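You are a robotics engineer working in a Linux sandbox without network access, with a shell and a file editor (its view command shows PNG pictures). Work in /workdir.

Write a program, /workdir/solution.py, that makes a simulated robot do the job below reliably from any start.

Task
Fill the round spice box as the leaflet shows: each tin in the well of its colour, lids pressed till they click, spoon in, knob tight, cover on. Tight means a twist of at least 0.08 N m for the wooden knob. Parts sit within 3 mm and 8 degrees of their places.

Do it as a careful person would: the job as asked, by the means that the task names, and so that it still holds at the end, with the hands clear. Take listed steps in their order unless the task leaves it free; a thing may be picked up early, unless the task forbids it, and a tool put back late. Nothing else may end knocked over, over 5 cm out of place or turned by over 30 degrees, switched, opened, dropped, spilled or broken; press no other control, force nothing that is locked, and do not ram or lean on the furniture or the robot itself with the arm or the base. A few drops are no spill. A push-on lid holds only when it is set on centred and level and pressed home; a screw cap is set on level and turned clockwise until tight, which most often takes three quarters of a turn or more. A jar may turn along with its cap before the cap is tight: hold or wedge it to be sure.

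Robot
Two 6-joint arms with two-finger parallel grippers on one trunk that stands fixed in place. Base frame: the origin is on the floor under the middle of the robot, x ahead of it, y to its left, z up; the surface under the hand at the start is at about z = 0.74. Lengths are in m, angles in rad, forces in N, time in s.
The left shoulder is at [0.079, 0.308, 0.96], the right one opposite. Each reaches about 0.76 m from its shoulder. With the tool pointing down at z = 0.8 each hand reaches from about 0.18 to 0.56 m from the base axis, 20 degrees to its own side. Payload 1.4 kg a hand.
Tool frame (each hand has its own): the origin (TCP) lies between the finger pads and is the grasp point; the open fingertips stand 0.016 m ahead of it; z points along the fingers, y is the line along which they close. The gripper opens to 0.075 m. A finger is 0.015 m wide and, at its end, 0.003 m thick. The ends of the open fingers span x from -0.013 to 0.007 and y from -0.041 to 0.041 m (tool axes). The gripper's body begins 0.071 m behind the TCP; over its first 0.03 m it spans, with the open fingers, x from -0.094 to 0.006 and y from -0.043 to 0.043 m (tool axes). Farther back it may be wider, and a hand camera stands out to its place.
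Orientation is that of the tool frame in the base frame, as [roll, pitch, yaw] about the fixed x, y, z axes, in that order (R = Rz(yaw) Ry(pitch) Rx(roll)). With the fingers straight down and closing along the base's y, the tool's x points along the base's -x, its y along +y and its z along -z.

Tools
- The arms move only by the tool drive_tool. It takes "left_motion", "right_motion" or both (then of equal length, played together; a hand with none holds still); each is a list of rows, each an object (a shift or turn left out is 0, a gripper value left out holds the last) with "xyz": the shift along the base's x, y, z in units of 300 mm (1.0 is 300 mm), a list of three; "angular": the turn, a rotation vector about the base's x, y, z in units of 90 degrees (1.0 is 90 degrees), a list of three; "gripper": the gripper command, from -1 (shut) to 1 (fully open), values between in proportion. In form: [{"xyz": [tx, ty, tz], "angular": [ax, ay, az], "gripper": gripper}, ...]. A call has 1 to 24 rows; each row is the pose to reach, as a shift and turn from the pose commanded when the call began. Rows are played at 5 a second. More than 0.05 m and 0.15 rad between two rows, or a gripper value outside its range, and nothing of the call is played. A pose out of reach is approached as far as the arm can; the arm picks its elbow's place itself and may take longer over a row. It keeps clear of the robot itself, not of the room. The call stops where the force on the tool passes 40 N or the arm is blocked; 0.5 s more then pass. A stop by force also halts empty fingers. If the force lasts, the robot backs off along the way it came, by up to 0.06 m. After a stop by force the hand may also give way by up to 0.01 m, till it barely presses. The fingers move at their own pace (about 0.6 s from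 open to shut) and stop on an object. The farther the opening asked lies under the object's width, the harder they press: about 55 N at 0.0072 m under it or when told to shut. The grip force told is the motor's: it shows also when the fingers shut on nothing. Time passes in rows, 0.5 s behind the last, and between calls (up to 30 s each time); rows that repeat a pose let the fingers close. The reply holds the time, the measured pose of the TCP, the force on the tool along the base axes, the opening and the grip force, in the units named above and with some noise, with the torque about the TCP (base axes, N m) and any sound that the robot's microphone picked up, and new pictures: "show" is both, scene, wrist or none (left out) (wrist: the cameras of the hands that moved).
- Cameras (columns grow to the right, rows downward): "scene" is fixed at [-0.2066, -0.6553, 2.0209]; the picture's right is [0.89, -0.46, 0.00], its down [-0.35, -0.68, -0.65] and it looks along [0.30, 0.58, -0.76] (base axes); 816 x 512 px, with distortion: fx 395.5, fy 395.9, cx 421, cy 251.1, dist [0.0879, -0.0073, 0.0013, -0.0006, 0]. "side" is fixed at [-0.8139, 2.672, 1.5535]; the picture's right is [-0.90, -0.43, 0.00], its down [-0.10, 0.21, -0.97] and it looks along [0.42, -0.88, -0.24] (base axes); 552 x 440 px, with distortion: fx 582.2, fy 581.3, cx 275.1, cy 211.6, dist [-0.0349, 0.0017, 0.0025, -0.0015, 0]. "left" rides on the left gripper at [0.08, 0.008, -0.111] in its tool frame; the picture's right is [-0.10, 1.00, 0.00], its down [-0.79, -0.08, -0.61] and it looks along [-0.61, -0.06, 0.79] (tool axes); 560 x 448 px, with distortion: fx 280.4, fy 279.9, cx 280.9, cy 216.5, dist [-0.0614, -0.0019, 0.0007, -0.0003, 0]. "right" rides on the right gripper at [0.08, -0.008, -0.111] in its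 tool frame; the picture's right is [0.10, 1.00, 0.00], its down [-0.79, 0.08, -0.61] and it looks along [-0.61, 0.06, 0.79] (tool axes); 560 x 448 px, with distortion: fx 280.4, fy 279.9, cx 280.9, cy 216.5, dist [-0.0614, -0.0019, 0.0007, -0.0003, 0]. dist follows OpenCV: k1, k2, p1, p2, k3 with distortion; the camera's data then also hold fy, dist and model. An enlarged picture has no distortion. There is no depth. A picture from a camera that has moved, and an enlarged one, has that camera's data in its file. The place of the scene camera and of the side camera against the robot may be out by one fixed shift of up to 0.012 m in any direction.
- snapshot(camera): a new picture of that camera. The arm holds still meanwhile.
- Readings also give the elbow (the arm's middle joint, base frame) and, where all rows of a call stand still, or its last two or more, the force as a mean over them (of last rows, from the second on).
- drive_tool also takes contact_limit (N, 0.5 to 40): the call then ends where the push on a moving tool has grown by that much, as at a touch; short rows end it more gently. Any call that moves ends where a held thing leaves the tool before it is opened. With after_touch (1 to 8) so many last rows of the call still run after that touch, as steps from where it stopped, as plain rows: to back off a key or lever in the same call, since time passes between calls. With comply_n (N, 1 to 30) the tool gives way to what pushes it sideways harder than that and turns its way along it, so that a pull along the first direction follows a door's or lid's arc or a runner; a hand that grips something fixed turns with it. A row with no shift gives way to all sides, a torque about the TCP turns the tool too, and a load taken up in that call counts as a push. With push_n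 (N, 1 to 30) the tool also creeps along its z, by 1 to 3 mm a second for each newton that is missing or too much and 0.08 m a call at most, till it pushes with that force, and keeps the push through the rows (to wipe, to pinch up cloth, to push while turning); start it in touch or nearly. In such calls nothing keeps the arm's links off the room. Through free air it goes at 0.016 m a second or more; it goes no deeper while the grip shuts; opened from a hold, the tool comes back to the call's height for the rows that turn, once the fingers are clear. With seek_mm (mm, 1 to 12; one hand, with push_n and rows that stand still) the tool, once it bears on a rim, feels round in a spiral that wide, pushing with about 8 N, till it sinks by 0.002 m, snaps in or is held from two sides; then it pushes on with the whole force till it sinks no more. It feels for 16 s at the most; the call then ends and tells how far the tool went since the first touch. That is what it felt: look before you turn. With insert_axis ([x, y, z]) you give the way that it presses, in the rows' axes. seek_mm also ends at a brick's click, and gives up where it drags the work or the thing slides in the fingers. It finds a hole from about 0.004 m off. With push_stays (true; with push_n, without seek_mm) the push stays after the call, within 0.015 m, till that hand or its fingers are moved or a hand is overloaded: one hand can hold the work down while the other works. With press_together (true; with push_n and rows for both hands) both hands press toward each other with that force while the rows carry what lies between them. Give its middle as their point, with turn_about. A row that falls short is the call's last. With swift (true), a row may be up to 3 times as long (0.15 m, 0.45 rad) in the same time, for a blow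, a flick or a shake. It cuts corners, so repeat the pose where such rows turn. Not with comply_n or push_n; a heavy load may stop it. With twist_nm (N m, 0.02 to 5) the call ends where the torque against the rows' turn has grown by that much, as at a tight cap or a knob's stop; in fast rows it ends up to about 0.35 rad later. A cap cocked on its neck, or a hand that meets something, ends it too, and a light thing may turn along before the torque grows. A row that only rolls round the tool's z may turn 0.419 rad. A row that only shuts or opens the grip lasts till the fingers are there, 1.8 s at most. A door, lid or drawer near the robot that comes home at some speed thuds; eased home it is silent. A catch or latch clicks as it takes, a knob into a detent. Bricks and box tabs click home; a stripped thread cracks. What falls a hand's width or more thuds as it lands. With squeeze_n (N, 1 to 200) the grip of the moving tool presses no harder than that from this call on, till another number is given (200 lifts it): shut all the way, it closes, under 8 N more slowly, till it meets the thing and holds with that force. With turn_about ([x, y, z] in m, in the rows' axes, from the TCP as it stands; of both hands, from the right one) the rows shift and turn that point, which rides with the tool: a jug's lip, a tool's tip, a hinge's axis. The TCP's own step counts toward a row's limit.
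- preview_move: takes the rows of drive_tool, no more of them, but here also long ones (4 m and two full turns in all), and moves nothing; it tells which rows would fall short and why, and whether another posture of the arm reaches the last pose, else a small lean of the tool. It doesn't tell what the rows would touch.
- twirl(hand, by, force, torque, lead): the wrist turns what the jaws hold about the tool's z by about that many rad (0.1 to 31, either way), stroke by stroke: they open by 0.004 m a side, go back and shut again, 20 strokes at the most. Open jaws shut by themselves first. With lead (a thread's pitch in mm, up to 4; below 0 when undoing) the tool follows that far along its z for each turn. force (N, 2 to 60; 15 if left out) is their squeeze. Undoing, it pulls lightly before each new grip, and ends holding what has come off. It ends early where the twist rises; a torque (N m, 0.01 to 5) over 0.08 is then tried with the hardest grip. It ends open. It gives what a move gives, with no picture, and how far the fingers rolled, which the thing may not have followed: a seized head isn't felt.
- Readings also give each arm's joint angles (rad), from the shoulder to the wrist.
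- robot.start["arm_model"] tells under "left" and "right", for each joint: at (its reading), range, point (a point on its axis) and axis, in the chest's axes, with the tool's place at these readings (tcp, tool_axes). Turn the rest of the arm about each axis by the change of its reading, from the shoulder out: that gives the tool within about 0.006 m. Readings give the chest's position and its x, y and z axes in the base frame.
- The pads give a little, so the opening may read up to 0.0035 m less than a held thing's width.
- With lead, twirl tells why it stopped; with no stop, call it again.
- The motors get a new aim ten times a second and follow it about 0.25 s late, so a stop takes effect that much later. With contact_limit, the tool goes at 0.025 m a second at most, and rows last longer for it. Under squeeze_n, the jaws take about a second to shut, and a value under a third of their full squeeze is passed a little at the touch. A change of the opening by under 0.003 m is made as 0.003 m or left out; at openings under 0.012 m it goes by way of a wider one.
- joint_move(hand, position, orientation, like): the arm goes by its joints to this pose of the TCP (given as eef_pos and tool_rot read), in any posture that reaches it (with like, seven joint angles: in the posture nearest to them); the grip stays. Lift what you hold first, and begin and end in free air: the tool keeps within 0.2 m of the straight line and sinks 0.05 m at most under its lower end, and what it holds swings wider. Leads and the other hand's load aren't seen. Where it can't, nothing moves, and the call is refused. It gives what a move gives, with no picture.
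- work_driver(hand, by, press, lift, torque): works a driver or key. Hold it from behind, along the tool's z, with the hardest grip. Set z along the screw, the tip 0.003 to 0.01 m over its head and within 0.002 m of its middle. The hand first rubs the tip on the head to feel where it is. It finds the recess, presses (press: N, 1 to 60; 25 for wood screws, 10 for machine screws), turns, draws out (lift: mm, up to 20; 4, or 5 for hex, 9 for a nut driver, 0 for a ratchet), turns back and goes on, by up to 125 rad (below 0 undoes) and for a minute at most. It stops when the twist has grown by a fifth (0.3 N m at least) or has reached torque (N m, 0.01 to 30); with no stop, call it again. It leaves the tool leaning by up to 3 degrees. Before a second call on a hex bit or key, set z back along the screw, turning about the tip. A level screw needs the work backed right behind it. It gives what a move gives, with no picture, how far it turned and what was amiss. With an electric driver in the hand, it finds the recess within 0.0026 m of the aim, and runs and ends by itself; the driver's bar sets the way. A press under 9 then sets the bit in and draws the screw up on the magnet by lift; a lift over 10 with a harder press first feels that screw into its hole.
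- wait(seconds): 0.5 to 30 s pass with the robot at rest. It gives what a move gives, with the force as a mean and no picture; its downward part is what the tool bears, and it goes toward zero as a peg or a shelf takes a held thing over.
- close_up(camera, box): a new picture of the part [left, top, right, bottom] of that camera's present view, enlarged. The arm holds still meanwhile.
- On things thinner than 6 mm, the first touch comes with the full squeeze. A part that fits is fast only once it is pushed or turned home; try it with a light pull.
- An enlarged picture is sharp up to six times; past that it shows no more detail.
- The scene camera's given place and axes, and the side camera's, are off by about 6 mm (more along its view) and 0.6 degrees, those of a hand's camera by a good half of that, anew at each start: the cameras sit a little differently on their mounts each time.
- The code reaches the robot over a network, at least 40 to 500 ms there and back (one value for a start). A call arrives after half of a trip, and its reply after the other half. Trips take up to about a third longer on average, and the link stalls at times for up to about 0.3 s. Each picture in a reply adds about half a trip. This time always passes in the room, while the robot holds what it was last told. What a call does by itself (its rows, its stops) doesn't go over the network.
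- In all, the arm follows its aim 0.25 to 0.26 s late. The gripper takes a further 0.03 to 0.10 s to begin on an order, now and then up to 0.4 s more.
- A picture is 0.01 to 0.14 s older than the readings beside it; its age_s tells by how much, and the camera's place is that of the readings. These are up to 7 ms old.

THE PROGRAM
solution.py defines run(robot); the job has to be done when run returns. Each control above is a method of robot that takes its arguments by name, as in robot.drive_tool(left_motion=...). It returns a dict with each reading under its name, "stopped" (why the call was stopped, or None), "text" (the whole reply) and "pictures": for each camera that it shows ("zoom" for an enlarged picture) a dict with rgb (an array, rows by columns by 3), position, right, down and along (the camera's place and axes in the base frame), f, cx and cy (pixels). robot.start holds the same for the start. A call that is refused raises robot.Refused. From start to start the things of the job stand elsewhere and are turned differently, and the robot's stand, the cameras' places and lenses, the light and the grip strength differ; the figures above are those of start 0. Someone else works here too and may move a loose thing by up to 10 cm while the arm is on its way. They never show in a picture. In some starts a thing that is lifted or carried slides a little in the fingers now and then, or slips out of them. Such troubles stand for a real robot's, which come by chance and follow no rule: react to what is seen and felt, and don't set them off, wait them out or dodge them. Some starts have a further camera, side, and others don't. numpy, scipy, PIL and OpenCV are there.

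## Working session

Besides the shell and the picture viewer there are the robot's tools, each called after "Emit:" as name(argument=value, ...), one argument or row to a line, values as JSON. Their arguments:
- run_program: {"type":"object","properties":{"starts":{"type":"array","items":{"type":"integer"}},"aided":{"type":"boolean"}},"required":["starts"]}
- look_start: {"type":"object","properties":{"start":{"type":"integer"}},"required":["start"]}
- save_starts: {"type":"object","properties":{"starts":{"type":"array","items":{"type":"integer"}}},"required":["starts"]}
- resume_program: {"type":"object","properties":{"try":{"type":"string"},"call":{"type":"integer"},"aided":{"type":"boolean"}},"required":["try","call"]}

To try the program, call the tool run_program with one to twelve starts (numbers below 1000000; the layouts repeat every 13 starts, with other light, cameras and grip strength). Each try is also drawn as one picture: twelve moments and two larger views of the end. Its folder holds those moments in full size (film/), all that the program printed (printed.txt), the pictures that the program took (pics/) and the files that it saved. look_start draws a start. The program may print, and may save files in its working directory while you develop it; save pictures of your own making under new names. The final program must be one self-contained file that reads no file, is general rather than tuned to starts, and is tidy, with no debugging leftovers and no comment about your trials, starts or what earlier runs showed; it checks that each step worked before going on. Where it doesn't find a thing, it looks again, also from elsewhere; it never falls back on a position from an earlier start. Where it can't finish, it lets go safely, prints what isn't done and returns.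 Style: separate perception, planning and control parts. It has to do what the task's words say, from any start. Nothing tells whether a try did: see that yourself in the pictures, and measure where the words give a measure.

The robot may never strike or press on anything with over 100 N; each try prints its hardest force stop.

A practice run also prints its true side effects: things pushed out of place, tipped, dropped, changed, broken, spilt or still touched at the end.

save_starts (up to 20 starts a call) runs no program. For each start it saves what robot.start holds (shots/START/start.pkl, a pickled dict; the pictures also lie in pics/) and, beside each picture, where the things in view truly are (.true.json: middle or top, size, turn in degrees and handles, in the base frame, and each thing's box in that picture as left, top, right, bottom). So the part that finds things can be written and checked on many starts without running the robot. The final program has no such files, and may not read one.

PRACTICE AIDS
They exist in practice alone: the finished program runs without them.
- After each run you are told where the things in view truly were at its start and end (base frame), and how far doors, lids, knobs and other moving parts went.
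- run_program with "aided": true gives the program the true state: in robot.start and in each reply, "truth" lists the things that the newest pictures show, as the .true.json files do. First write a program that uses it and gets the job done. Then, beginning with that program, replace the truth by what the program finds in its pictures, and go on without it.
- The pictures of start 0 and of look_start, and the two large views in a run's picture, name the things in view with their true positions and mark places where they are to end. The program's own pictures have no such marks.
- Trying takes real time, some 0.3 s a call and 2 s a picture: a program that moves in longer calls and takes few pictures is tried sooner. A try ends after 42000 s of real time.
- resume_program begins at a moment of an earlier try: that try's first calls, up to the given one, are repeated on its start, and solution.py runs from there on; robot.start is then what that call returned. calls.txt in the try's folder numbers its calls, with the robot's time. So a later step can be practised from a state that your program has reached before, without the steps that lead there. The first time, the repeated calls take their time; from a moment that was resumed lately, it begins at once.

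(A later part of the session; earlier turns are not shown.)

```bash
cd /workdir && cat src/20_fit.py src/22_find.py
```

```text
# ======================================================================================
# Perception
# ======================================================================================

class View:
    """A picture, with the pose of its camera (x right, y down, z along)."""

    def __init__(self, picture, pose, tool=None, width=OPEN):
        self.picture, self.pose, self.tool, self.width = picture, pose, tool, width
        self.rgb = picture["rgb"]
        self.focal = np.array([picture["f"], picture.get("fy", picture["f"])])
        self.centre = np.array([picture["cx"], picture["cy"]])
        self.lens = np.array(picture.get("dist", np.zeros(5)), float)
        self.size = np.array(self.rgb.shape[1::-1])
        self.blurred = {}

    def pixels(self, points):
        seen = self.pose.local(points).astype(np.asarray(points).dtype)
        depth = np.maximum(seen[..., 2], 1e-3)
        x, y = seen[..., 0] / depth, seen[..., 1] / depth
        if self.lens.any():
            k1, k2, p1, p2, _ = self.lens.tolist()
            r2 = np.minimum(x * x + y * y, 2.5)
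            gain = 1 + r2 * (k1 + k2 * r2) + 2 * p1 * y + 2 * p2 * x
            x, y = x * gain + p2 * r2, y * gain + p1 * r2
        (fx, fy), (cx, cy) = self.focal.tolist(), self.centre.tolist()
        return np.stack([x * fx + cx, y * fy + cy], -1)

    def inside(self, points, border=4):
        pixels = self.pixels(points)
        return np.all((pixels > border) & (pixels < self.size - 1 - border), -1)

    def scale(self, point):
        """Pixels per metre at that point."""
        return self.focal[0] / max(self.pose.local(point)[2], 0.03)

    def shows(self, points, others=()):
        """Which points are in the picture, and hidden neither by the gripper nor by others."""
        shown = self.inside(points)
        if others:
            tubes = np.vstack([thing.tubes(thing.shape.solids) for thing in others])
            shown &= ~behind_tubes(points, self.pose.p, tubes, 0.0)
        if self.tool is not None:
            shown &= ~behind_hulls(self.tool.local(points), self.tool.local(self.pose.p),
                                   gripper_hulls(round(self.width, 3)))
        return shown

    def rays(self, pixels):
        optics = np.array([[self.focal[0], 0, self.centre[0]], [0, self.focal[1], self.centre[1]],
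                           [0, 0, 1]])
        flat = cv2.undistortPoints(np.reshape(pixels, (-1, 1, 2)).astype(float), optics, self.lens)
        return np.c_[flat[:, 0], np.ones(len(flat))] @ self.pose.R.T

    @cached_property
    def gripper_mask(self):
        """The pixels that show the gripper."""
        columns, rows = self.size // 4
        pixels = np.stack(np.meshgrid(np.arange(columns), np.arange(rows)), -1) * 4 + 1.5
        eye = self.tool.local(self.pose.p)
        hidden = behind_hulls(eye + self.rays(pixels) @ self.tool.R, eye,
                              gripper_hulls(round(self.width, 3)), 1.2 * MM)
        return cv2.resize(hidden.reshape(rows, columns).astype(np.uint8), tuple(self.size)) > 0

    def colours(self, points):
        return sample(cv2.GaussianBlur(self.rgb, (0, 0), 1.0), self.pixels(points)[None])[0] + 1.0

    @cached_property
    def warmth(self):
        """How far from white each pixel is; not a number on the gripper."""
        smooth = cv2.GaussianBlur(self.rgb.astype(np.float32), (0, 0), 1.0)
        return np.where(self.gripper_mask, np.nan, 1 - smooth.min(2) / (smooth.max(2) + 20))

    def probe(self, image, points):
        """An image's values at rows of points; not a number outside the picture."""
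        pixels = self.pixels(points).astype(np.float32)
        return cv2.remap(image, pixels, None, cv2.INTER_NEAREST, borderValue=np.nan)

    @cached_property
    def tone(self):
        """The picture on a scale where the grain is about even."""
        return cv2.GaussianBlur(16 * np.sqrt(self.rgb.astype(np.float32) + 4), (0, 0), 0.8)

    @cached_property
    def slopes(self):
        smooth = cv2.GaussianBlur(self.tone, (0, 0), 0.6)
        gx, gy = (cv2.Sobel(smooth, -1, *order, scale=1 / 8) for order in ((1, 0), (0, 1)))
        return (gx * gx - gy * gy).sum(2), 2 * (gx * gy).sum(2)

    @cached_property
    def grain(self):
        """The slope of tone that a plain surface shows."""
        return max(0.3, float(np.sqrt(np.percentile(np.hypot(*self.slopes), 40))))

    def edge_map(self, blur):
        """Edges of even strength, as harmonics of their direction, blurred by so many pixels."""
        if not self.blurred:
            power = np.hypot(*self.slopes) + 1e-9
            weight = power / (cv2.dilate(power, np.ones((5, 5))) + (2.5 * self.grain) ** 2)
            if self.tool is not None:
                weight *= ~self.gripper_mask
            self.blurred[0] = weight[..., None] * harmonics(*(s / power for s in self.slopes))
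        if blur not in self.blurred:
            self.blurred[blur] = cv2.GaussianBlur(self.blurred[0], (0, 0), blur) * math.hypot(1, blur)
        return self.blurred[blur]


def harmonics(cos2, sin2):
    return np.stack([cos2, sin2, 0.8 * (cos2 * cos2 - sin2 * sin2), 1.6 * cos2 * sin2], -1)


def sample(image, pixels):
    return cv2.remap(image, np.asarray(pixels, np.float32), None, cv2.INTER_LINEAR)


def behind_tubes(points, eye, tubes, slack):
    """Which points are hidden from the eye by upright tubes, these made thinner by slack."""
    ray = (eye - points)[:, None]
    start = points[:, None, :2] - tubes[:, :2]
    rise = np.where(np.abs(ray[..., 2]) < 1e-9, 1e-9, ray[..., 2])
    ends = [(z - points[:, 2:]) / rise for z in (tubes[:, 4] + slack, tubes[:, 5] - slack)]
    run = (ray[..., :2] ** 2).sum(-1) + 1e-12
    nearest = -(start * ray[..., :2]).sum(-1) / run
    miss = (start ** 2).sum(-1) - nearest ** 2 * run
    outer = np.sqrt(np.maximum((tubes[:, 3] - slack) ** 2 - miss, 0) / run)
    inner = np.sqrt(np.maximum((tubes[:, 2] + slack) ** 2 * (tubes[:, 2] > 0) - miss, 0) / run)
    enter = np.maximum(np.maximum(np.minimum(*ends), nearest - outer), 0)
    leave = np.minimum(np.minimum(np.maximum(*ends), nearest + outer), 1)
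    return ((enter < leave) & ((enter < nearest - inner) | (leave > nearest + inner))).any(1)


def behind_hulls(points, eye, hulls, margin=0.7 * MM):
    """Which points are hidden from the eye by convex bodies, these grown by the margin."""
    hidden = np.zeros(len(points), bool)
    for planes in hulls:
        rate = (eye - points) @ planes[:, :3].T + 1e-12
        crossing = (margin - planes[:, 3] - points @ planes[:, :3].T) / rate
        hidden |= (np.where(rate < 0, crossing, 0).max(1).clip(0)
                   < np.where(rate > 0, crossing, 1).min(1))
    return hidden


def outline(view, shape, pose, others=(), pitch=6):
    """The edges of a shape that the view shows: points so many pixels apart, and directions."""
    eye = pose.local(view.pose.p)
    points, along = shape.edges(eye, pitch / view.scale(pose.p))
    keep = ~behind_tubes(points, eye, shape.solids, 0.35 * MM)
    points, along = pose.place(points[keep]), along[keep] @ pose.R.T
    keep = view.shows(points, others)
    return points[keep], along[keep]


def edge_normals(view, points, along):
    step = view.pixels(points + 1e-4 * along) - view.pixels(points)
    step /= np.linalg.norm(step, axis=1, keepdims=True) + 1e-12
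    return np.c_[step[:, 1], -step[:, 0]]


def support(view, placings, normals, blur):
    """How well each placing (a set of points) of an outline lies on the picture's edges."""
    wanted = harmonics(normals[:, 0] ** 2 - normals[:, 1] ** 2, 2 * normals[:, 0] * normals[:, 1])
    found = sample(view.edge_map(blur), view.pixels(placings.astype(np.float32)))
    return found.reshape(len(found), -1) @ wanted.astype(np.float32).ravel() / len(normals)


def nearest_edges(view, points, normals, span):
    """How far along its normal each point is from an edge (pixels), and how clear that edge is."""
    steps = np.arange(-span - 1.5, span + 1.6, 0.5)
    across = view.pixels(points)[:, None] + steps[:, None] * normals[:, None]
    beside = np.c_[-normals[:, 1], normals[:, 0]][:, None]
    profile = sum(sample(view.tone, across + k * beside) for k in (-3, -1.5, 0, 1.5, 3)) / 5
    slope = np.linalg.norm(profile[:, 3:-1] - profile[:, 1:-3], axis=2)
    before, here, after = slope[:, :-2], slope[:, 1:-1], slope[:, 2:]
    place = steps[3:-3] + 0.25 * (before - after) / np.minimum(before - 2 * here + after, -1e-6)
    clear = ((here >= before) & (here > after)) * here ** 2 / (here ** 2 + (2 * view.grain) ** 2)
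    best = np.arange(len(points)), np.argmax(clear / (1 + (steps[3:-3] / span) ** 2), 1)
    return np.clip(place[best], -span, span), clear[best]


def leeway(shift, rotation=0.0, axes=np.eye(3)):
    """How far a pose may be off (one standard deviation) along and about the given axes."""
    spread = np.zeros((6, 6))
    spread[:3, :3], spread[3:, 3:] = axes * shift, axes * rotation
    return spread


@dataclass
class Fit:
    pose: Pose
    match: float        # share of the outline that lies on edges
    count: int          # points of the outline that are in view
    error: np.ndarray   # standard deviation of the position


def fit_outline(view, edges_at, guess, spread, pivot):
    """The pose near the guess whose outline, edges_at(pose), best fits the picture."""
    random = np.random.default_rng(0)

    def posed(u):
        step = spread @ u
        return Pose(pivot + step[:3] + turn(step[3:]) @ (guess.p - pivot), turn(step[3:]) @ guess.R)

    def linear(u):
        """The outline at u, its normals, and how its points move with u in space and in pixels."""
        points, along = edges_at(posed(u))
        if len(points) < 12:
            raise Unseen
        normals = edge_normals(view, points, along)
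        lever = points - pivot - spread[:3] @ u
        moves = spread[:3].T[:, None] + np.cross(spread[3:].T[:, None], lever)
        rates = ((view.pixels(points + 0.01 * moves) - view.pixels(points)) * normals).sum(-1).T
        return points, normals, moves, 100 * rates

    def search():
        """A cloud of poses, narrowed down on ever sharper edge maps."""
        best, cloud = np.zeros(6), None
        for blur in (8, 4, 2, 1):
            points, normals, moves, rates = linear(best)
            strength, modes = np.linalg.eigh(rates.T @ rates / len(rates))
            if cloud is None and math.sqrt(strength[-1]) < blur / 2 and blur > 1:
                continue
            some = random.permutation(len(points))[:200]
            stride = modes / np.sqrt(strength / (0.8 * blur) ** 2 + 3)
            for _ in range(2):
                if cloud is None:
                    trial = 1.4 * random.normal(size=(2500, 6))
                else:
                    trial = np.vstack([cloud, np.repeat(cloud, 14, 0)
                                       + random.normal(size=(14 * len(cloud), 6)) @ stride.T])
                placings = points[some] + np.tensordot(trial - best, moves[:, some], 1)
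                score = support(view, placings, normals[some], blur) - 0.004 * (trial ** 2).sum(1)
                cloud = trial[np.argsort(-score)[:50]]
            best = cloud[0]
        return best

    try:
        u = search()
        for span in (3, 2, 1.5):
            points, normals, _, rates = linear(u)
            offset, clear = nearest_edges(view, points, normals, span)
            step = np.zeros(6)
            for width in (span, 0.6 * span, 0.9):
                weight = clear / (1 + ((offset - rates @ step) / width) ** 2) ** 2
                normal = rates.T @ (rates * weight[:, None]) + np.eye(6)
                step = np.linalg.solve(normal, rates.T @ (weight * offset) - u)
            u = u + step
    except Unseen:
        return Fit(guess, 0.0, 0, np.full(3, np.inf))
    match = np.mean(clear * (np.abs(offset - rates @ step) < 1.0))
    error = np.sqrt(np.diag(spread @ np.linalg.inv(normal) @ spread.T)[:3])
    return Fit(posed(u), match, len(points), error)


class Unseen(Exception):
    """Too little of an outline is in view."""


def fit_shape(view, shape, guess, spread, others=()):
    if not shape.has_yaw:
        spread = spread.copy()
        spread[3:] -= np.outer(guess.axis, guess.axis @ spread[3:])
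    return fit_outline(view, lambda pose: outline(view, shape, pose, others), guess, spread,
                       guess.place(shape.height / 2 * UP))


def fit_fingers(view, width):
    """Where the open fingers are, in a view whose own frame is the tool's."""
    points, along = [], []
    for a, b in zip(FINGER_OUTLINE, FINGER_OUTLINE[1:]):
        length = np.linalg.norm(b - a)
        shares = np.linspace(0.15, 0.85, 4 + int(length / (1.5 * MM)))[:, None]
        for mirror in ((1, 1, 1), (1, -1, 1)):
            points.append((a + shares * (b - a) + (0, width / 2, 0)) * mirror)
            along.append(np.tile((b - a) / length * mirror, (len(shares), 1)))
    points, along = np.vstack(points), np.vstack(along)
    return fit_outline(view, lambda pose: (pose.place(points), along), Pose(),
                       leeway(3.5 * MM, 0.15 * DEG), np.zeros(3))

SEARCHED = np.array([[0.12, -0.8], [0.92, 0.8]])   # corners of the part of the counter in reach
SURE = 0.62                                         # the match from which a fit is believed
SPICES = {"turmeric": (150, 100, 22), "chili": (130, 42, 28), "salt": (150, 128, 108),
          "mint": (48, 68, 33), "cumin": (145, 66, 20), "mustard": (48, 39, 30),
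          "coriander": (48, 64, 88)}


def grid(low, high, pitch, z=0.0):
    x, y = np.meshgrid(*(np.arange(a + pitch / 2, b, pitch) for a, b in zip(low, high)))
    return np.c_[x.ravel(), y.ravel(), np.full(x.size, z)]


def scan(view, shape, floor, blur=1, yaw=0.0, area=SEARCHED):
    """Places where the view may show that shape standing upright, as (score, pose), best first."""
    tile = 0.08
    places, scores = [], []
    for centre in grid(*area, tile, floor):
        scale = view.scale(centre)
        if not 400 < scale < 2500 or not view.inside(centre, -0.7 * tile * scale):
            continue
        pose = Pose(centre, turn(yaw * UP))
        eye = pose.local(view.pose.p)
        points, along = shape.edges(eye, max(3 / scale, shape.radius / 6))
        keep = ~behind_tubes(points, eye, shape.solids, 0.35 * MM)
        points, along = pose.place(points[keep]), along[keep] @ pose.R.T
        shifts = grid((-tile / 2,) * 2, (tile / 2,) * 2, min(4 * MM * blur, 1.7 * blur / scale))
        places.append(centre + shifts)
        scores.append(support(view, points + shifts[:, None], edge_normals(view, points, along), blur))
    found = []
    if places:
        places, scores = np.vstack(places), np.concatenate(scores)
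        while len(found) < 14 and scores.max() > 0:
            best = scores.argmax()
            found.append((scores[best], Pose(places[best], turn(yaw * UP))))
            scores[apart(places.T, places[best]) < max(shape.radius, 0.02)] = 0
    return found


def fit_loose(view, shape, pose, others, shift=6 * MM):
    """Fits a part that stands near the pose.  A lid may lie askew on something."""
    fit = fit_shape(view, shape, pose, leeway(shift, (7 if shape is LID else 1) * DEG), others)
    return fit_shape(view, shape, fit.pose, leeway(1.5 * MM, 1.5 * DEG), others)


def identify(view, middle, shapes, others):
    """The part, of one of these shapes, that the view shows about that point."""
    best_match, best = SURE, None
    for shape in shapes:
        ray = middle - view.pose.p
        foot = ray * (COUNTER + 3 * MM + shape.height / 2 - view.pose.p[2]) / ray[2]
        fit = fit_loose(view, shape, Pose(view.pose.p + foot - shape.height / 2 * UP), others)
        whole = outline(View(view.picture, view.pose), shape, fit.pose)[0]
        if fit.match > best_match and fit.count > max(40, 0.6 * len(whole)):
            best_match, best = fit.match, Thing(shape, fit.pose)
    if best is not None and best.shape is TIN:
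        best.colour = tin_colour(view, best, others)
    return best if best is None or best.shape is not TIN or best.colour is not None else None


def tin_colour(view, tin, others):
    """The colour of a tin's wall near the rim, above its label."""
    wall = tin.pose.place([radius * MM * level(angle) + z * MM * UP for radius in (23, 25.2)
                           for z in (35, 37, 39) for angle in np.linspace(0, 2 * np.pi, 40)])
    wall = wall[view.shows(wall, [tin, *others])]
    return np.median(view.colours(wall), 0) if len(wall) > 30 else None


def well_colours(views):
    """The colour of each well's floor, from views given with the box's pose in them."""
    floor = grid((-0.021, -0.021), (0.021, 0.021), 3 * MM, 0.8 * MM)
    floor = floor[np.hypot(*floor[:, :2].T) < 0.021]
    samples = [[np.full(3, 128.0)] for _ in WELL_SEATS]
    for view, pose in views:
        for found, seat in zip(samples, WELL_SEATS):
            points = (pose @ seat).place(floor)
            found.extend(view.colours(points)[view.shows(points, [Thing(BOX, pose)])])
    return [np.median(found, 0) for found in samples]


def colour_gaps(colours, others):
    """Squared differences between colours, mostly by hue."""
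    def traits(rgb):
        total = np.sum(rgb, 1, keepdims=True)
        return np.c_[np.diff(rgb, axis=1) / total, 0.08 * np.log(total)]

    return ((traits(np.array(colours))[:, None] - traits(np.array(others))) ** 2).sum(2)


def name_colours(colours):
    """A different spice for each colour."""
    return [list(SPICES)[k] for k in
            linear_sum_assignment(colour_gaps(colours, list(SPICES.values())))[1]]


def roughness(views, places):
    """How strong the edges are that the views show round each place; infinite if none shows it."""
    disc = np.array([radius * level(angle) for radius in (0.012, 0.024, 0.036)
                     for angle in np.linspace(0, 2 * np.pi, 12, endpoint=False)])
    spread = np.array([np.ptp(view.probe(view.warmth, places[:, None] + disc), axis=1)
                       for view in views])
    return np.ma.median(np.ma.masked_invalid(spread), 0).filled(np.inf)


def spot_box(view):
    """The fit of the box, if the view shows it.  The spoon's hole tells which way it is turned."""
    guesses = [found for yaw in (0, 15, 30, 45) for found in scan(view, BOX, COUNTER, 3, yaw * DEG)[:2]]
    guesses.sort(key=lambda found: -found[0])
    best = max((fit_shape(view, BOX, pose, leeway(10 * MM, 3.5 * DEG)) for _, pose in guesses[:4]),
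               key=lambda fit: fit.match * fit.count, default=None)
    if best is None or best.match < 0.4:
        return None
    turned = [best.pose @ Pose(R=turn(k * 60 * DEG * UP)) for k in range(6)]
    holes = np.array([pose.place(np.r_[SPOON_HOLE, 29] * MM) for pose in turned])
    light = np.where(view.shows(holes), view.colours(holes).sum(1), np.nan)
    if np.isfinite(light).sum() < 3 or np.nanmin(light) > 0.7 * np.nanmedian(light):
        return None
    return fit_shape(view, BOX, turned[np.nanargmin(light)], leeway(2 * MM, DEG))


def spot_leaflet(views, box):
    """The pose of the leaflet's foot behind the box: a straight edge with white paper beyond it."""
    places = grid(box.p[:2] + (0.1, -0.2), box.p[:2] + (0.36, 0.2), 0.012, COUNTER)
    best_score, best = 0.0, Pose(box.p + (0.15, 0, 0))
    for yaw in np.arange(-24, 25, 3) * DEG:
        edge = places[:, None] + np.linspace(-0.2, 0.2, 17)[:, None] * level(yaw + np.pi / 2)
        score = sum(np.nansum(view.probe(view.warmth, edge - 8 * MM * level(yaw))
                              - view.probe(view.warmth, edge + 8 * MM * level(yaw)), 1)
                    for view in views)
        if score.max() > best_score:
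            best_score, best = score.max(), Pose(places[score.argmax()], turn(yaw * UP))
    return best


def solve_offsets(sightings, box):
    """The offsets of each arm's joints and the turn of its camera that make all sightings agree.

    A sighting is (hand, joint readings, pose of the box in the tool frame).  Also gives the box."""
    spread = np.r_[np.tile([0.5, 0.4, 0.4, 2.2, 2.2, 2.2, 0.4, 0.4, 0.4], 2) * DEG, 0.05, 0.05, 1.0]

    def unpack(u):
        x = u * spread
        errors = {hand: (part[:6], Pose(PINCH - turn(part[6:]) @ PINCH, turn(part[6:])))
                  for hand, part in zip(ARM_BASE, (x[:9], x[9:18]))}
        return errors, Pose((*(box.p[:2] + x[18:20]), COUNTER), turn((box.yaw + x[20]) * UP))

    def misfit(u):
        errors, pose = unpack(u)
        parts = [u]
        for hand, joints, seen in sightings:
            found = forward(hand, joints + errors[hand][0]) @ errors[hand][1] @ seen
            parts += [(found.p - pose.p) / MM, turn_of(found.R @ pose.R.T) / (0.3 * DEG)]
        return np.concatenate(parts)

    return unpack(least_squares(misfit, np.zeros(21), loss="soft_l1", f_scale=2.5).x)
```

```bash
cd /workdir && cat src/30_plan.py
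```

```text
# ======================================================================================
# Planning
# ======================================================================================

class Trouble(Exception):
    """A step did not work."""


class Scene:
    """What is known of the counter."""

    def __init__(self):
        self.floor = COUNTER
        self.things = []
        self.views = []     # wide pictures of the counter
        self.vacated = []   # places where parts stood level

    def of(self, shape):
        return [thing for thing in self.things if thing.shape is shape]

    def loose(self, shape):
        return [thing for thing in self.of(shape) if thing.seat is None]

    @property
    def box(self):
        return self.of(BOX)[0]

    def without(self, *left_out):
        return [thing for thing in self.things if thing not in left_out]

    def obstacles(self, *left_out):
        tubes = [thing.tubes(thing.shape.bulk) for thing in self.without(*left_out)]
        return Obstacles(np.vstack([np.zeros((0, 6)), *tubes]), self.floor)

    def explains(self, shape, pose):
        """Whether a known thing is where that shape is thought to be seen."""
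        return any(apart(pose.p, thing.pose.p) < max(thing.shape.radius + shape.radius - 0.02, 0.02)
                   for thing in self.without(*self.of(LEAFLET)))

    def enter(self, found):
        """Adds a part that was seen.  If all of its kind are known, one of them was moved there."""
        known = self.loose(found.shape)
        if any(apart(found.pose.p, thing.pose.p) < 0.03 for thing in self.of(found.shape)):
            return
        if found.shape is LID or len(self.of(found.shape)) < PARTS[found.shape]:
            self.things.append(found)
        elif found.shape is TIN and known:
            gaps = colour_gaps([found.colour], [tin.colour for tin in known])[0]
            known[gaps.argmin()].pose = found.pose
        elif known:
            known[0].pose = found.pose
        self.name_tins()

    def name_tins(self):
        if tins := self.of(TIN):
            for tin, name in zip(tins, name_colours([tin.colour for tin in tins])):
                tin.name = name

    def move(self, thing, pose):
        """Gives a thing a new pose; what is fitted to it goes along."""
        for part in self.things:
            if part.seat is thing:
                self.move(part, pose @ thing.pose.inverse() @ part.pose)
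        thing.pose = pose

    def free_spots(self, thing):
        """Flat places where a part can be put down for a new grip, each with how rough it looks."""
        centre = self.box.pose.p[:2]
        places = grid(centre - (0.18, 0.55), centre + (0.2, 0.55), 0.02, COUNTER + 3 * MM)
        rough = np.r_[roughness(self.views, places), np.full(len(self.vacated), 0.04)]
        places = np.vstack([places, *self.vacated])
        tubes = self.obstacles(thing).tubes
        gaps = (apart(places.T[:, :, None], tubes.T) - tubes[:, 3]).min(1)
        keep = (gaps > 0.042) & (rough < 0.16)
        return places[keep], rough[keep]


class Obstacles:
    """Upright tubes on the counter, the counter and the robot's own stand."""

    def __init__(self, tubes, floor):
        self.tubes, self.floor = tubes, floor

    def gaps(self, points):
        x, y, z = points.T
        stand = np.maximum.reduce([x - STAND_FRONT, np.abs(y) - STAND_SIDE, z - STAND_TOP])
        gaps = np.minimum(z - self.floor, stand)
        low = np.flatnonzero(z < self.tubes[:, 5].max(initial=0) + 0.03)
        if len(low):
            middle = points[low].mean(0)
            span = apart(points[low].T, middle).max() + 0.03
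            near = self.tubes[apart(self.tubes.T, middle) < span + self.tubes[:, 3]]
            radius = np.hypot(x[low, None] - near[:, 0], y[low, None] - near[:, 1])
            beside = np.maximum(radius - near[:, 3], near[:, 2] - radius)
            gaps[low] = np.minimum(gaps[low], np.maximum(beside, z[low, None] - near[:, 5])
                                   .min(1, initial=1.0))
        return gaps

    def room(self, tool, width, load=None):
        """The least gap to the gripper and its load.  Far from the fingertips, gaps count less."""
        skin = gripper_skin(round(width, 3))
        room = np.min(self.gaps(tool.place(skin)) - 0.09 * np.maximum(0, -10 * MM - skin[:, 2]))
        return room if load is None else min(room, self.gaps(tool.place(load)).min())


def joint_room(hand, pose):
    """How far (rad) the arm is from its limits at that pose; below zero if it can't get there."""
    q = inverse(hand, pose)
    room = np.minimum(q - JOINT_LOW, JOINT_HIGH - q) - JOINT_RESERVE
    wrist = pose.p - pose.R @ TCP_FROM_WRIST
    return min(room.min(), 10 * (apart(wrist, ARM_BASE[hand]) - 0.09))


def tool_axes(azimuth, tilt):
    """Fingers down, then tilted toward the azimuth, with the camera on the side they come from."""
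    return turn(azimuth * UP) @ turn((0, -tilt, 0)) @ DOWN


def sweep(hand, start, goal):
    """Poses on an arc round the arm's base, on which the hand turns the way that its joints allow."""
    ends = []
    for pose in (start, goal):
        offset = pose.p - ARM_BASE[hand]
        course = inverse(hand, pose)[0]
        azimuth = course + wrap(heading(pose.R[:, 1]) - np.pi / 2 - course)
        ends.append((np.array([heading(offset), np.hypot(*offset[:2]), offset[2], azimuth]),
                     Pose(R=turn(-azimuth * UP) @ pose.R)))
    (a, lean_a), (b, lean_b) = ends
    count = 2 + int(np.abs((b - a) * (25, 50, 50, 6)).sum())
    poses = []
    for share in np.linspace(0, 1, count):
        course, radius, z, azimuth = a + share * (b - a)
        poses.append(Pose(ARM_BASE[hand] + radius * level(course) + z * UP,
                          turn(azimuth * UP) @ lean_a.toward(lean_b, share).R))
    return poses


def line(start, goal):
    count = 2 + int(np.linalg.norm(goal.p - start.p) / 0.01)
    return [start.toward(goal, share) for share in np.linspace(0, 1, count)]


def route(hand, start, goal, obstacles, width, load=None):
    """The lowest clear way between two poses: up, across and down."""
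    best = None
    for height in min(start.p[2], goal.p[2]) + np.arange(0, 0.22, 0.01):
        first, last = (pose.raised(max(0, height - pose.p[2])) for pose in (start, goal))
        across = sweep(hand, first, last)
        reach = min(joint_room(hand, pose) for pose in across[1:]) + 3 * DEG
        room = min(obstacles.room(pose, width, load) for pose in across)
        merit = min(room - 14 * MM, 0.1 * reach)
        if best is None or merit > best[0]:
            best = merit, line(start, first)[:-1] + across + line(last, goal)[1:]
        if merit >= 0:
            break
    if best[0] < -9 * MM:
        raise Trouble(f"no clear way for the {hand} arm")
    return best[1]


def stance(hand, course, radius):
    """A tool pose high above the counter; the course counts outward on the arm's own side."""
    course *= np.sign(ARM_BASE[hand][1])
    return Pose(ARM_BASE[hand] + radius * level(course) + 0.02 * UP,
                tool_axes(course, 8 * DEG if radius > 0.3 else 0))


def viewpoints(hand, target, distances, obstacles, turns=(0, -35, 35, -70, 70), asides=(0,)):
    """Tool poses in reach from which the camera sees the target beyond the fingertips."""
    course = heading(target - ARM_BASE[hand])
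    for distance, twist, tilt, aside in product(distances, turns, (10, 0, 20, 30, -12, 40), asides):
        R = tool_axes(course + twist * DEG, tilt * DEG)
        sight = np.array([-0.27, aside, 1.0])
        pose = Pose(target - R @ (LENS + distance * sight / np.linalg.norm(sight)), R)
        if joint_room(hand, pose) > 2 * DEG and obstacles.room(pose, OPEN) > 25 * MM:
            yield pose


def spread_out(hand, poses, count):
    """Some of the poses whose joint angles differ much, in an order that keeps the way short."""
    joints = np.array([inverse(hand, pose) for pose in poses]) * (1.5, 1, 1, 1, 1.5, 0.6)
    gaps = np.linalg.norm(joints[:, None] - joints, axis=2)
    chosen = [0]
    while len(chosen) < min(count, len(poses)):
        chosen.append(int(gaps[chosen].min(0).argmax()))
    order = [chosen.pop(0)]
    while chosen:
        order.append(chosen.pop(int(gaps[order[-1], chosen].argmin())))
    return [poses[k] for k in order]


@dataclass
class Hold:
    """How a kind of part is gripped and fitted."""
    height: float       # of the pinch over the part's foot
    width: float        # across the pinch
    squeeze: float
    weight: float
    depth: float        # how far the part goes into its seat
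    yaws: np.ndarray    # the turns about its axis that it may be gripped at


ANY_YAW = np.arange(0, 360, 10) * DEG
HOLDS = {TIN: Hold(34 * MM, 50 * MM, 35, 0.6, 24 * MM, ANY_YAW),
         LID: Hold(17.5 * MM, 15 * MM, 200, 0.2, 5 * MM, ANY_YAW),
         SPOON: Hold(52 * MM, 16 * MM, 25, 0.0, 24 * MM, np.array([90, 270]) * DEG),
         KNOB: Hold(22 * MM, 30 * MM, 200, 0.1, 11 * MM, ANY_YAW),
         COVER: Hold(73 * MM, 30 * MM, 200, 3.0, 8 * MM, ANY_YAW)}
REACHING, RELEASING = 16 * MM, 7 * MM   # how much wider than a part the fingers open
TILTS = np.array([15, 8, 22, 0, 28, -10, 34, -20, -30, 40, 46, 51, 55]) * DEG
FITTING_TILT = 35 * DEG                 # beyond it, the camera sees a seat too flatly


def pinched(shape, tilt):
    """The pose in the tool frame of a part that is held with that tilt."""
    R = tool_axes(0, tilt).T
    return Pose(PINCH - R @ (HOLDS[shape].height * UP), R)


def best_tool(hand, pose, in_hand, yaws, obstacles, width, near=None):
    """The best tool pose that holds a part at that pose, up to a yaw, and its merit."""
    best_merit, best = -np.inf, None
    for yaw in yaws:
        tool = pose @ Pose(R=turn(yaw * UP)) @ in_hand.inverse()
        reach = min(joint_room(hand, tool), joint_room(hand, tool.raised(0.04)) + 3 * DEG)
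        if reach < 0:
            continue
        merit = 0.4 * min(reach / DEG, 12) - 0.03 * np.abs(inverse(hand, tool)[4:]).sum() / DEG
        if near is not None:
            merit -= 0.1 * np.linalg.norm(turn_of(tool.R @ near.R.T)) / DEG
        if merit + 9 > best_merit:
            room = obstacles.room(tool.raised(6 * MM), width) / MM
            merit += min(room, 9) - 2 * max(0, 4 - room)
            if room > 1 and merit > best_merit:
                best_merit, best = merit, tool
    return best_merit, best


def plan_grip(scene, thing, seat):
    """The hand and tilt to take a part with, and the spot to regrip it at if no grip suits both
    where it is and its seat."""
    hold, obstacles = HOLDS[thing.shape], scene.obstacles(thing)
    obstacles.floor = min(obstacles.floor, thing.pose.p[2])

    def merits(pose, grips, play):
        rated = {(hand, tilt): best_tool(hand, pose, pinched(thing.shape, tilt), hold.yaws, obstacles,
                                         hold.width + play)[0] for hand, tilt in grips}
        return {grip: merit for grip, merit in rated.items() if merit > -np.inf}

    def best_of(first, second):
        return max(((first[grip] + second[grip] - 0.008 * (grip[1] / DEG - 13) ** 2, grip)
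                    for grip in first if grip in second), default=(-np.inf, None))

    taking = merits(thing.pose, product(ARM_BASE, TILTS), REACHING)
    fitting = merits(seat, product(ARM_BASE, TILTS[TILTS < FITTING_TILT]), RELEASING)
    if not taking or not fitting:
        raise Trouble(f"the {thing} or its seat is out of reach")
    if grip := best_of(taking, fitting)[1]:
        return *grip, None
    places, rough = scene.free_spots(thing)
    costs = 60 * rough + 8 * (apart(places.T, thing.pose.p) + apart(places.T, seat.p))
    options = []
    for k in np.argsort(costs):
        spot = Pose(places[k], turn(thing.pose.yaw * UP))
        merit, grip = best_of(taking, merits(spot, taking, REACHING))
        onward = best_of(merits(spot, fitting, REACHING), fitting)[0] if grip else -np.inf
        if onward > -np.inf:
            options.append((merit + onward - costs[k], (*grip, spot)))
        if len(options) == 6:
            break
    if not options:
        raise Trouble(f"no spot to regrip the {thing} at")
    return max(options, key=lambda option: option[0])[1]


def best_steps(effect, error, doubts):
    """The joint steps that best remove an error, given how unsure each joint's steps are.

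    effect and error are in units of the tolerance."""
    best_cost, best = error @ error, np.zeros(6)
    for used in product(*[(False, True) if np.isfinite(doubt) else (False,) for doubt in doubts]):
        used = np.array(used)
        if used.any():
            part, step = effect[:, used], np.zeros(6)
            step[used] = np.linalg.solve(part.T @ part + np.eye(used.sum()) / (4 * DEG) ** 2,
                                         part.T @ error)
            cost = (np.sum((error - effect @ step) ** 2) + np.sum((part * doubts[used]) ** 2)
                    + np.sum((0.2 * effect * step) ** 2))
            if cost < best_cost:
                best_cost, best = cost, step
    return best
```

```bash
cd /workdir && cat src/40_arm.py src/45_crew.py
```

```text
# ======================================================================================
# Control
# ======================================================================================

STIFFNESS = np.array([80.0, 80.0, 80.0, 10.0, 10.0, 10.0])      # N m per rad
FRICTION = np.array([0.33, 1.22, 0.88, 0.82, 0.7, 0.68]) * DEG  # how far a joint trails its aim
DROOP = np.array([0.0, 0.1, 0.27, 0.0, 0.0, 0.0]) * DEG
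PLAY = np.array([0.18, 0.0, 0.0, 0.0, 0.18, 0.18]) * DEG        # between a motor and its link
JOG_START = np.array([0.66, 2.1, 1.32, 1.0, 1.05, 1.0]) * DEG   # the least jerk that moves a joint
JOG_GAIN = np.array([0.3, 0.64, 0.55, 0.37, 0.39, 0.4])         # its step for a further jerk
JOG_DOUBT = np.array([0.1, 0.1, 0.22, 0.1, 0.12, 0.12]) * DEG
STILL = np.array([0.03, 0.03, 0.03, 0.06, 0.08, 0.2]) * DEG     # steps too small to be made


class Stopped(Trouble):
    """The robot ended a move by itself."""


def read_pose(readings, hand):
    return Pose(readings[f"{hand}_eef_pos"],
                Rotation.from_euler("xyz", readings[f"{hand}_tool_rot"]).as_matrix())


def camera_pose(picture):
    axes = np.array([picture["right"], picture["down"], picture["along"]]).T
    return Pose(picture["position"], Rotation.from_matrix(axes).as_matrix())


class Arm:
    """One arm with its camera.  Poses are true ones: readings with the joints' offsets and play.

    The joints are soft and stick, so each is aimed past its goal by what its friction takes."""

    def __init__(self, robot, hand):
        self.robot, self.hand = robot, hand
        self.readings = robot.start
        self.optics = robot.start["pictures"][hand]
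        self.mount = read_pose(robot.start, hand).inverse() @ camera_pose(self.optics)
        self.finger_mount = self.mount
        self.load, self.in_hand = None, Pose()
        self.motors = inverse(hand, read_pose(robot.start, hand))
        self.offsets, self.slack, self.ways = np.zeros((3, 6))
        self.learned = np.zeros((2, 6))
        self.jerks = np.array([JOG_START, JOG_START])
        self.aim = None
        self.heard = ""

    @property
    def joints(self):
        return self.motors - self.slack + self.offsets

    @property
    def pose(self):
        return forward(self.hand, self.joints)

    @property
    def weight(self):
        return 0.0 if self.load is None else HOLDS[self.load.shape].weight

    @property
    def width(self):
        return self.readings[f"{self.hand}_gripper_width"]

    # ---- pictures

    def view_of(self, picture):
        return View(picture, self.pose @ self.mount, self.pose, self.width)

    def find_fingers(self):
        """Corrects the camera's place on the gripper by where it sees the open fingers."""
        fit = fit_fingers(View(self.optics, self.mount), self.width)
        if fit.match > 0.6:
            self.mount = self.finger_mount = fit.pose.inverse() @ self.mount

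    def look(self):
        return self.view_of(self.robot.snapshot(camera=self.hand)["pictures"][self.hand])

    def look_at(self, points, margin=8 * MM):
        """An enlarged picture of the part of the view that holds these points."""
        whole = self.view_of(self.optics)
        pixels = np.clip(whole.pixels(points), 0, whole.size)
        border = margin * whole.scale(np.mean(points, 0))
        share = np.max((np.ptp(pixels, axis=0) + 2 * border) / whole.size)
        if share > 0.9:
            return self.look()
        size = max(share, 1 / 6) * whole.size
        corner = np.clip((pixels.min(0) + pixels.max(0) - size) / 2, 0, whole.size - size)
        reply = self.robot.close_up(camera=self.hand, box=[int(v) for v in (*corner, *(corner + size))])
        return self.view_of(reply["pictures"]["zoom"])

    # ---- calls

    def absorb(self, reply):
        motors = inverse(self.hand, read_pose(reply, self.hand))
        self.slack = np.clip(self.slack + motors - self.motors, -PLAY, PLAY)
        self.readings, self.motors = reply, motors
        self.heard += reply["text"]

    def take_over(self):
        """Makes the present pose the commanded one, when the command is no longer known."""
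        self.aim, self.ways = self.motors.copy(), np.zeros(6)
        pose = forward(self.hand, self.aim)
        self.absorb(self.robot.joint_move(
            hand=self.hand, position=pose.p.tolist(),
            orientation=Rotation.from_matrix(pose.R).as_euler("xyz").tolist(),
            like=list(self.readings[f"{self.hand}_joint angles"])))

    def send(self, aims, rest=1, **options):
        """Plays joint aims, one a row, and holds the last for so many rows."""
        aims = list(aims) + [aims[-1]] * rest
        for first in range(0, len(aims), 24):
            origin = forward(self.hand, self.aim)
            poses = [forward(self.hand, aim) for aim in aims[first:first + 24]]
            rows = [{"xyz": ((pose.p - origin.p) / 0.3).tolist(),
                     "angular": (turn_of(pose.R @ origin.R.T) / (np.pi / 2)).tolist()}
                    for pose in poses]
            reply = self.robot.drive_tool(**{f"{self.hand}_motion": rows}, **options)
            self.aim = aims[first:first + 24][-1].copy()
            self.absorb(reply)
            if reply["stopped"] or "out of reach" in reply["text"]:
                note("stopped", self.hand, reply["stopped"], reply["text"])  #D
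                self.aim = None
                raise Stopped(f"the {self.hand} arm stopped: {reply['stopped'] or 'out of reach'}")

    def glide(self, aims, speed, rest=1):
        """Goes through joint aims, gently from and to rest, at no more than the speed."""
        aims = np.array([self.aim, *aims])
        poses = [forward(self.hand, aim) for aim in aims]
        rows = np.cumsum([0] + [max(np.linalg.norm(b.p - a.p) / min(speed / 5, 0.045),
                                    np.linalg.norm(turn_of(b.R @ a.R.T)) / min(speed, 0.135), 1e-6)
                                for a, b in zip(poses, poses[1:])])
        count = math.ceil(rows[-1]) + (2 if rows[-1] > 1.5 else 0)
        pace = np.ones(count)
        pace[[0, -1]] = 0.4
        marks = np.cumsum(pace) / pace.sum() * rows[-1]
        self.send(np.array([np.interp(marks, rows, joint) for joint in aims.T]).T, rest)

    def grip(self, width, squeeze=200):
        if self.aim is None:
            self.take_over()
        rows = [{"gripper": float(np.clip(2 * width / OPEN - 1, -1, 1))}] * 2
        self.absorb(self.robot.drive_tool(**{f"{self.hand}_motion": rows}, squeeze_n=squeeze))

    def open(self, width):
        if abs(width - self.width) > 3 * MM:
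            self.grip(width)

    # ---- moves

    def give(self, motors, force, point=None):
        """How far a force at a point of the tool bends the joints."""
        point = forward(self.hand, motors).p if point is None else point
        return force @ jacobian(self.hand, motors, point)[:3] / STIFFNESS

    def lead(self, motors, ways):
        """How far the aims have to lie from the joints to move them those ways."""
        reach = apart(forward(self.hand, motors).p, ARM_BASE[self.hand])
        friction = FRICTION + np.eye(6)[1] * 2.5 * DEG * (reach - 0.4)
        return (ways * friction - DROOP + self.give(motors, self.weight * UP)
                + np.where(ways > 0, self.learned[1], self.learned[0]))

    def plan_aims(self, path):
        """The aims that take the joints along a path, and the joints' state at its end."""
        motors, slack, ways, aim = (v.copy() for v in (self.motors, self.slack, self.ways, self.aim))
        run, aims = np.zeros(6), []
        for joints in path:
            step = joints - (motors - slack + self.offsets)
            moving = np.abs(step) > STILL
            turning = moving & (np.sign(step) != ways)
            ways = np.where(moving, np.sign(step), ways)
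            slack = np.where(moving, ways * PLAY, slack)
            goal = np.where(moving, joints - self.offsets + slack, motors)
            lead = self.lead(goal, ways)
            run = np.where(turning, 0, run) + np.abs(goal - motors)
            aim = np.where(moving, goal + lead, aim)
            motors = goal
            aims.append(aim)
        return aims, slack, ways, run

    def follow(self, poses, speed=0.2, rest=1, free=True):
        """Moves along poses.  In free air, it learns the friction from where it comes to rest."""
        if self.aim is None:
            self.take_over()
        aims, slack, ways, run = self.plan_aims([inverse(self.hand, pose) for pose in poses[1:]])
        self.glide(aims, speed, rest)
        self.ways, self.slack = ways, np.where(run > 2 * PLAY + 0.3 * DEG, slack, self.slack)
        note("follow", self.hand, (self.joints - inverse(self.hand, poses[-1])) / DEG, ways, run / DEG, (self.pose.p - poses[-1].p) / MM)  #D
        if free:
            self.learn(run > 0.6 * DEG)

    def learn(self, slid):
        surprise = self.aim - self.motors - self.lead(self.motors, self.ways)
        for joint in np.flatnonzero(slid & (np.abs(surprise) < 1.2 * DEG)):
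            self.learned[int(self.ways[joint] > 0), joint] += 0.25 * surprise[joint]

    def move(self, goal, speed=0.1, rest=1, free=True):
        self.follow(line(self.pose, goal), speed, rest, free)

    def correct(self, goal, point, tolerance):
        """One small correction toward a goal, for a point of the tool.

        tolerance: sideways, in height, in lean and in yaw.  Tells whether none was needed."""
        pose, weights = self.pose, 1 / np.array(tolerance)[[0, 0, 1, 2, 2, 3]]
        error = weights * np.r_[goal.place(point) - pose.place(point), turn_of(goal.R @ pose.R.T)]
        note("correct", self.hand, error / weights / np.repeat([MM, DEG], 3))  #D
        effect = weights[:, None] * jacobian(self.hand, self.joints, pose.place(point))
        free = np.minimum(self.motors - JOINT_LOW, JOINT_HIGH - self.motors) > JOINT_RESERVE / 2
        step = best_steps(effect, error, np.where(free, JOG_DOUBT, np.inf))
        if error @ error < 1 or not step.any():
            return True
        self.jog(step * min(1, 1.5 * DEG / np.abs(step[:5]).max(initial=1e-6)))
        return False

    def settle(self, goal, point, tolerance, rounds=4):
        for _ in range(rounds):
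            if self.correct(goal, point, tolerance):
                break

    def jog(self, step):
        """Small steps of the joints.  A steady pull would make them jump, so each gets a jerk."""
        ways = np.sign(step)
        travel = np.abs(step + (ways != 0) * (ways * PLAY - self.slack))
        side = (ways > 0).astype(int), np.arange(6)
        before, rest = self.motors, self.resting_aim()
        jerk = ways * (self.jerks[side] + travel / JOG_GAIN)
        self.send([rest, rest + jerk, rest + ways * travel], swift=True)
        short = travel - ways * (self.motors - before)
        note("jog", self.hand, ways * travel / DEG, (self.motors - before) / DEG, jerk / DEG)  #D
        self.jerks[side] += np.clip(0.5 * short / JOG_GAIN, -0.3 * DEG, 0.3 * DEG) * (ways != 0)
        self.ways = np.zeros(6)

    def resting_aim(self):
        return self.motors - DROOP + self.give(self.motors, self.weight * UP)

    def relax(self):
        """Takes all strain out of the joints."""
        if self.aim is None:
            self.take_over()
        self.glide([self.resting_aim()], 0.1)
        self.ways = np.zeros(6)

    def dip(self, drop):
        """Lowers the tool by the shoulder alone, which is a surer way than by several joints."""
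        step = drop / -jacobian(self.hand, self.joints, self.pose.p)[2, 1]
        self.follow([self.pose, forward(self.hand, self.joints + step * np.eye(6)[1])], 0.03, free=False)

    def press(self, force, point):
        """Bears down on a point of the tool from where it stands."""
        push = self.give(self.motors, -force * UP, self.pose.place(point))
        self.glide([self.resting_aim() + push], 0.06, rest=2)
        self.ways = np.zeros(6)

LOOKOUTS = [(-40, 0.22), (-45, 0.38), (-15, 0.4), (12, 0.4), (35, 0.38), (45, 0.22), (0, 0.19)]


class Crew:
    """Both arms, of which one works at a time, and what they have seen."""

    def __init__(self, robot):
        self.arms = {hand: Arm(robot, hand) for hand in ARM_BASE}
        self.scene = Scene()
        self.parked = set()

    def travel(self, arm, goal, speed=0.25):
        """Takes an arm to a pose by a clear way, once the other is out of the way."""
        for other in self.arms.values():
            if other is not arm:
                self.park(other)
        self.parked.discard(arm)
        self.go(arm, goal, speed)

    def go(self, arm, goal, speed):
        load = None if arm.load is None else arm.in_hand.place(arm.load.shape.skin)
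        arm.follow(route(arm.hand, arm.pose, goal, self.scene.obstacles(arm.load), arm.width, load),
                   speed)

    def park(self, arm):
        if arm not in self.parked:
            self.go(arm, stance(arm.hand, 45 * DEG, 0.22), 0.25)
            self.parked.add(arm)

    def lookouts(self, hand):
        return [stance(hand, course * DEG, radius) for course, radius in LOOKOUTS]

    def calibrate(self):
        """Finds the box, and from it the true joint angles of both arms."""
        sightings, views = [], []

        def learn(arm, view, fit):
            sightings.append((arm.hand, arm.joints - arm.offsets,
                              arm.finger_mount @ view.pose.inverse() @ fit.pose))
            views.append((view, fit.pose))
            errors, pose = solve_offsets(sightings, fit.pose)
            for hand, (offsets, camera_turn) in errors.items():
                self.arms[hand].offsets = offsets
                self.arms[hand].mount = camera_turn @ self.arms[hand].finger_mount
            self.scene.things = [Thing(BOX, pose), Thing(LEAFLET, Pose(pose.p + (0.14, 0, 0)))]
            note("calibrate", view, fit, sightings[-1], errors, pose)  #D

        self.scene.floor = COUNTER + 0.08
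        for arm in self.arms.values():
            arm.find_fingers()
        for arm in self.arms.values():
            for pose in self.lookouts(arm.hand):
                self.travel(arm, pose)
                view = arm.look()
                if fit := spot_box(view):
                    learn(arm, view, fit)
                    break
            else:
                raise Trouble("the box is not to be seen")
            poses = list(viewpoints(arm.hand, self.scene.box.pose.p, (0.27, 0.33, 0.4),
                                    self.scene.obstacles(), asides=(0, -0.3, 0.3)))
            for pose in spread_out(arm.hand, poses, 6):
                self.travel(arm, pose)
                box = self.scene.box
                view = arm.look_at(box.pose.place(BOX.skin), 15 * MM)
                fit = fit_shape(view, BOX, box.pose, leeway(9 * MM, 1.5 * DEG))
                if fit.match > 0.5 and fit.count > 150:
                    learn(arm, view, fit_shape(view, BOX, fit.pose, leeway(2 * MM, 0.5 * DEG)))
        self.scene.floor = COUNTER
        return name_colours(well_colours(views))

    def discover(self, arm, view, shapes=tuple(PARTS), area=SEARCHED):
        """Looks closer at whatever in the view seems to be a part that isn't known yet."""
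        scene, tried = self.scene, []
        for shape in shapes:
            large = shape is COVER
            for score, pose in scan(view, shape, COUNTER + 3 * MM, 2 if large else 1, area=area):
                middle = pose.place(shape.height / 2 * UP)
                if (score < (0.33 if large else 0.42) or scene.explains(shape, pose)
                        or any(apart(middle, point) < 0.012 for point in tried)
                        or not view.shows(pose.place([shape.height * UP]), scene.things)[0]):
                    continue
                tried.append(middle)
                close = arm.look_at(pose.place(shape.skin), 15 * MM)
                found = identify(close, middle, [COVER] if large else list(PARTS)[1:], scene.things)
                note("discover", close, shape, score, pose, found)  #D
                if found is not None:
                    scene.enter(found)

    def search(self, done, near=None):
        """Looks the counter over from one lookout after another, until done() holds."""
        lookouts = [(arm, pose) for arm in self.arms.values() if arm.load is None
                    for pose in self.lookouts(arm.hand)]
        if near is None:
            lookouts.sort(key=lambda item: item[0] in self.parked)
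        else:
            lookouts.sort(key=lambda item: apart(item[1].place((-0.06, 0, 0)), near))
        for shift in (np.zeros(3), np.array([0.02, 0.03, -0.05])):
            for arm, pose in lookouts:
                if done():
                    return True
                if joint_room(arm.hand, pose.moved(shift)) > 0:
                    arm.open(OPEN)
                    self.travel(arm, pose.moved(shift))
                    self.scene.views.append(arm.look())
                    note("look", self.scene.views[-1], arm.hand)  #D
                    self.discover(arm, self.scene.views[-1])
        return done()

    def survey(self):
        scene = self.scene
        self.search(lambda: len(scene.views) >= 10 and
                    all(len(scene.of(shape)) >= count for shape, count in PARTS.items()))
        scene.of(LEAFLET)[0].pose = spot_leaflet(scene.views, scene.box.pose)
        note("scene", scene.things)  #D

    def inspect(self, arm, thing):
        """Measures a loose thing from close by, and sees what is round it."""
        scene, place = self.scene, thing.pose.p
        view = arm.look_at(thing.pose.place(thing.shape.skin), 45 * MM)
        fit = fit_loose(view, thing.shape, thing.pose, scene.without(thing))
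        note("inspect", view, thing, fit)  #D
        if fit.match < SURE:
            scene.things.remove(thing)
            self.discover(arm, arm.look(), area=place[:2] + [[-0.16], [0.16]])
            raise Trouble(f"the {thing} is not where it was")
        scene.move(thing, fit.pose)
        for other in scene.without(thing):
            if other.shape in (TIN, LID) and other.seat is None and apart(other.pose.p, place) < 0.07:
                beside = fit_loose(view, other.shape, other.pose, scene.without(other))
                if beside.match > SURE and beside.count > 60:
                    other.pose = beside.pose
        self.discover(arm, view, (TIN, KNOB, LID), place[:2] + [[-0.08], [0.08]])
```

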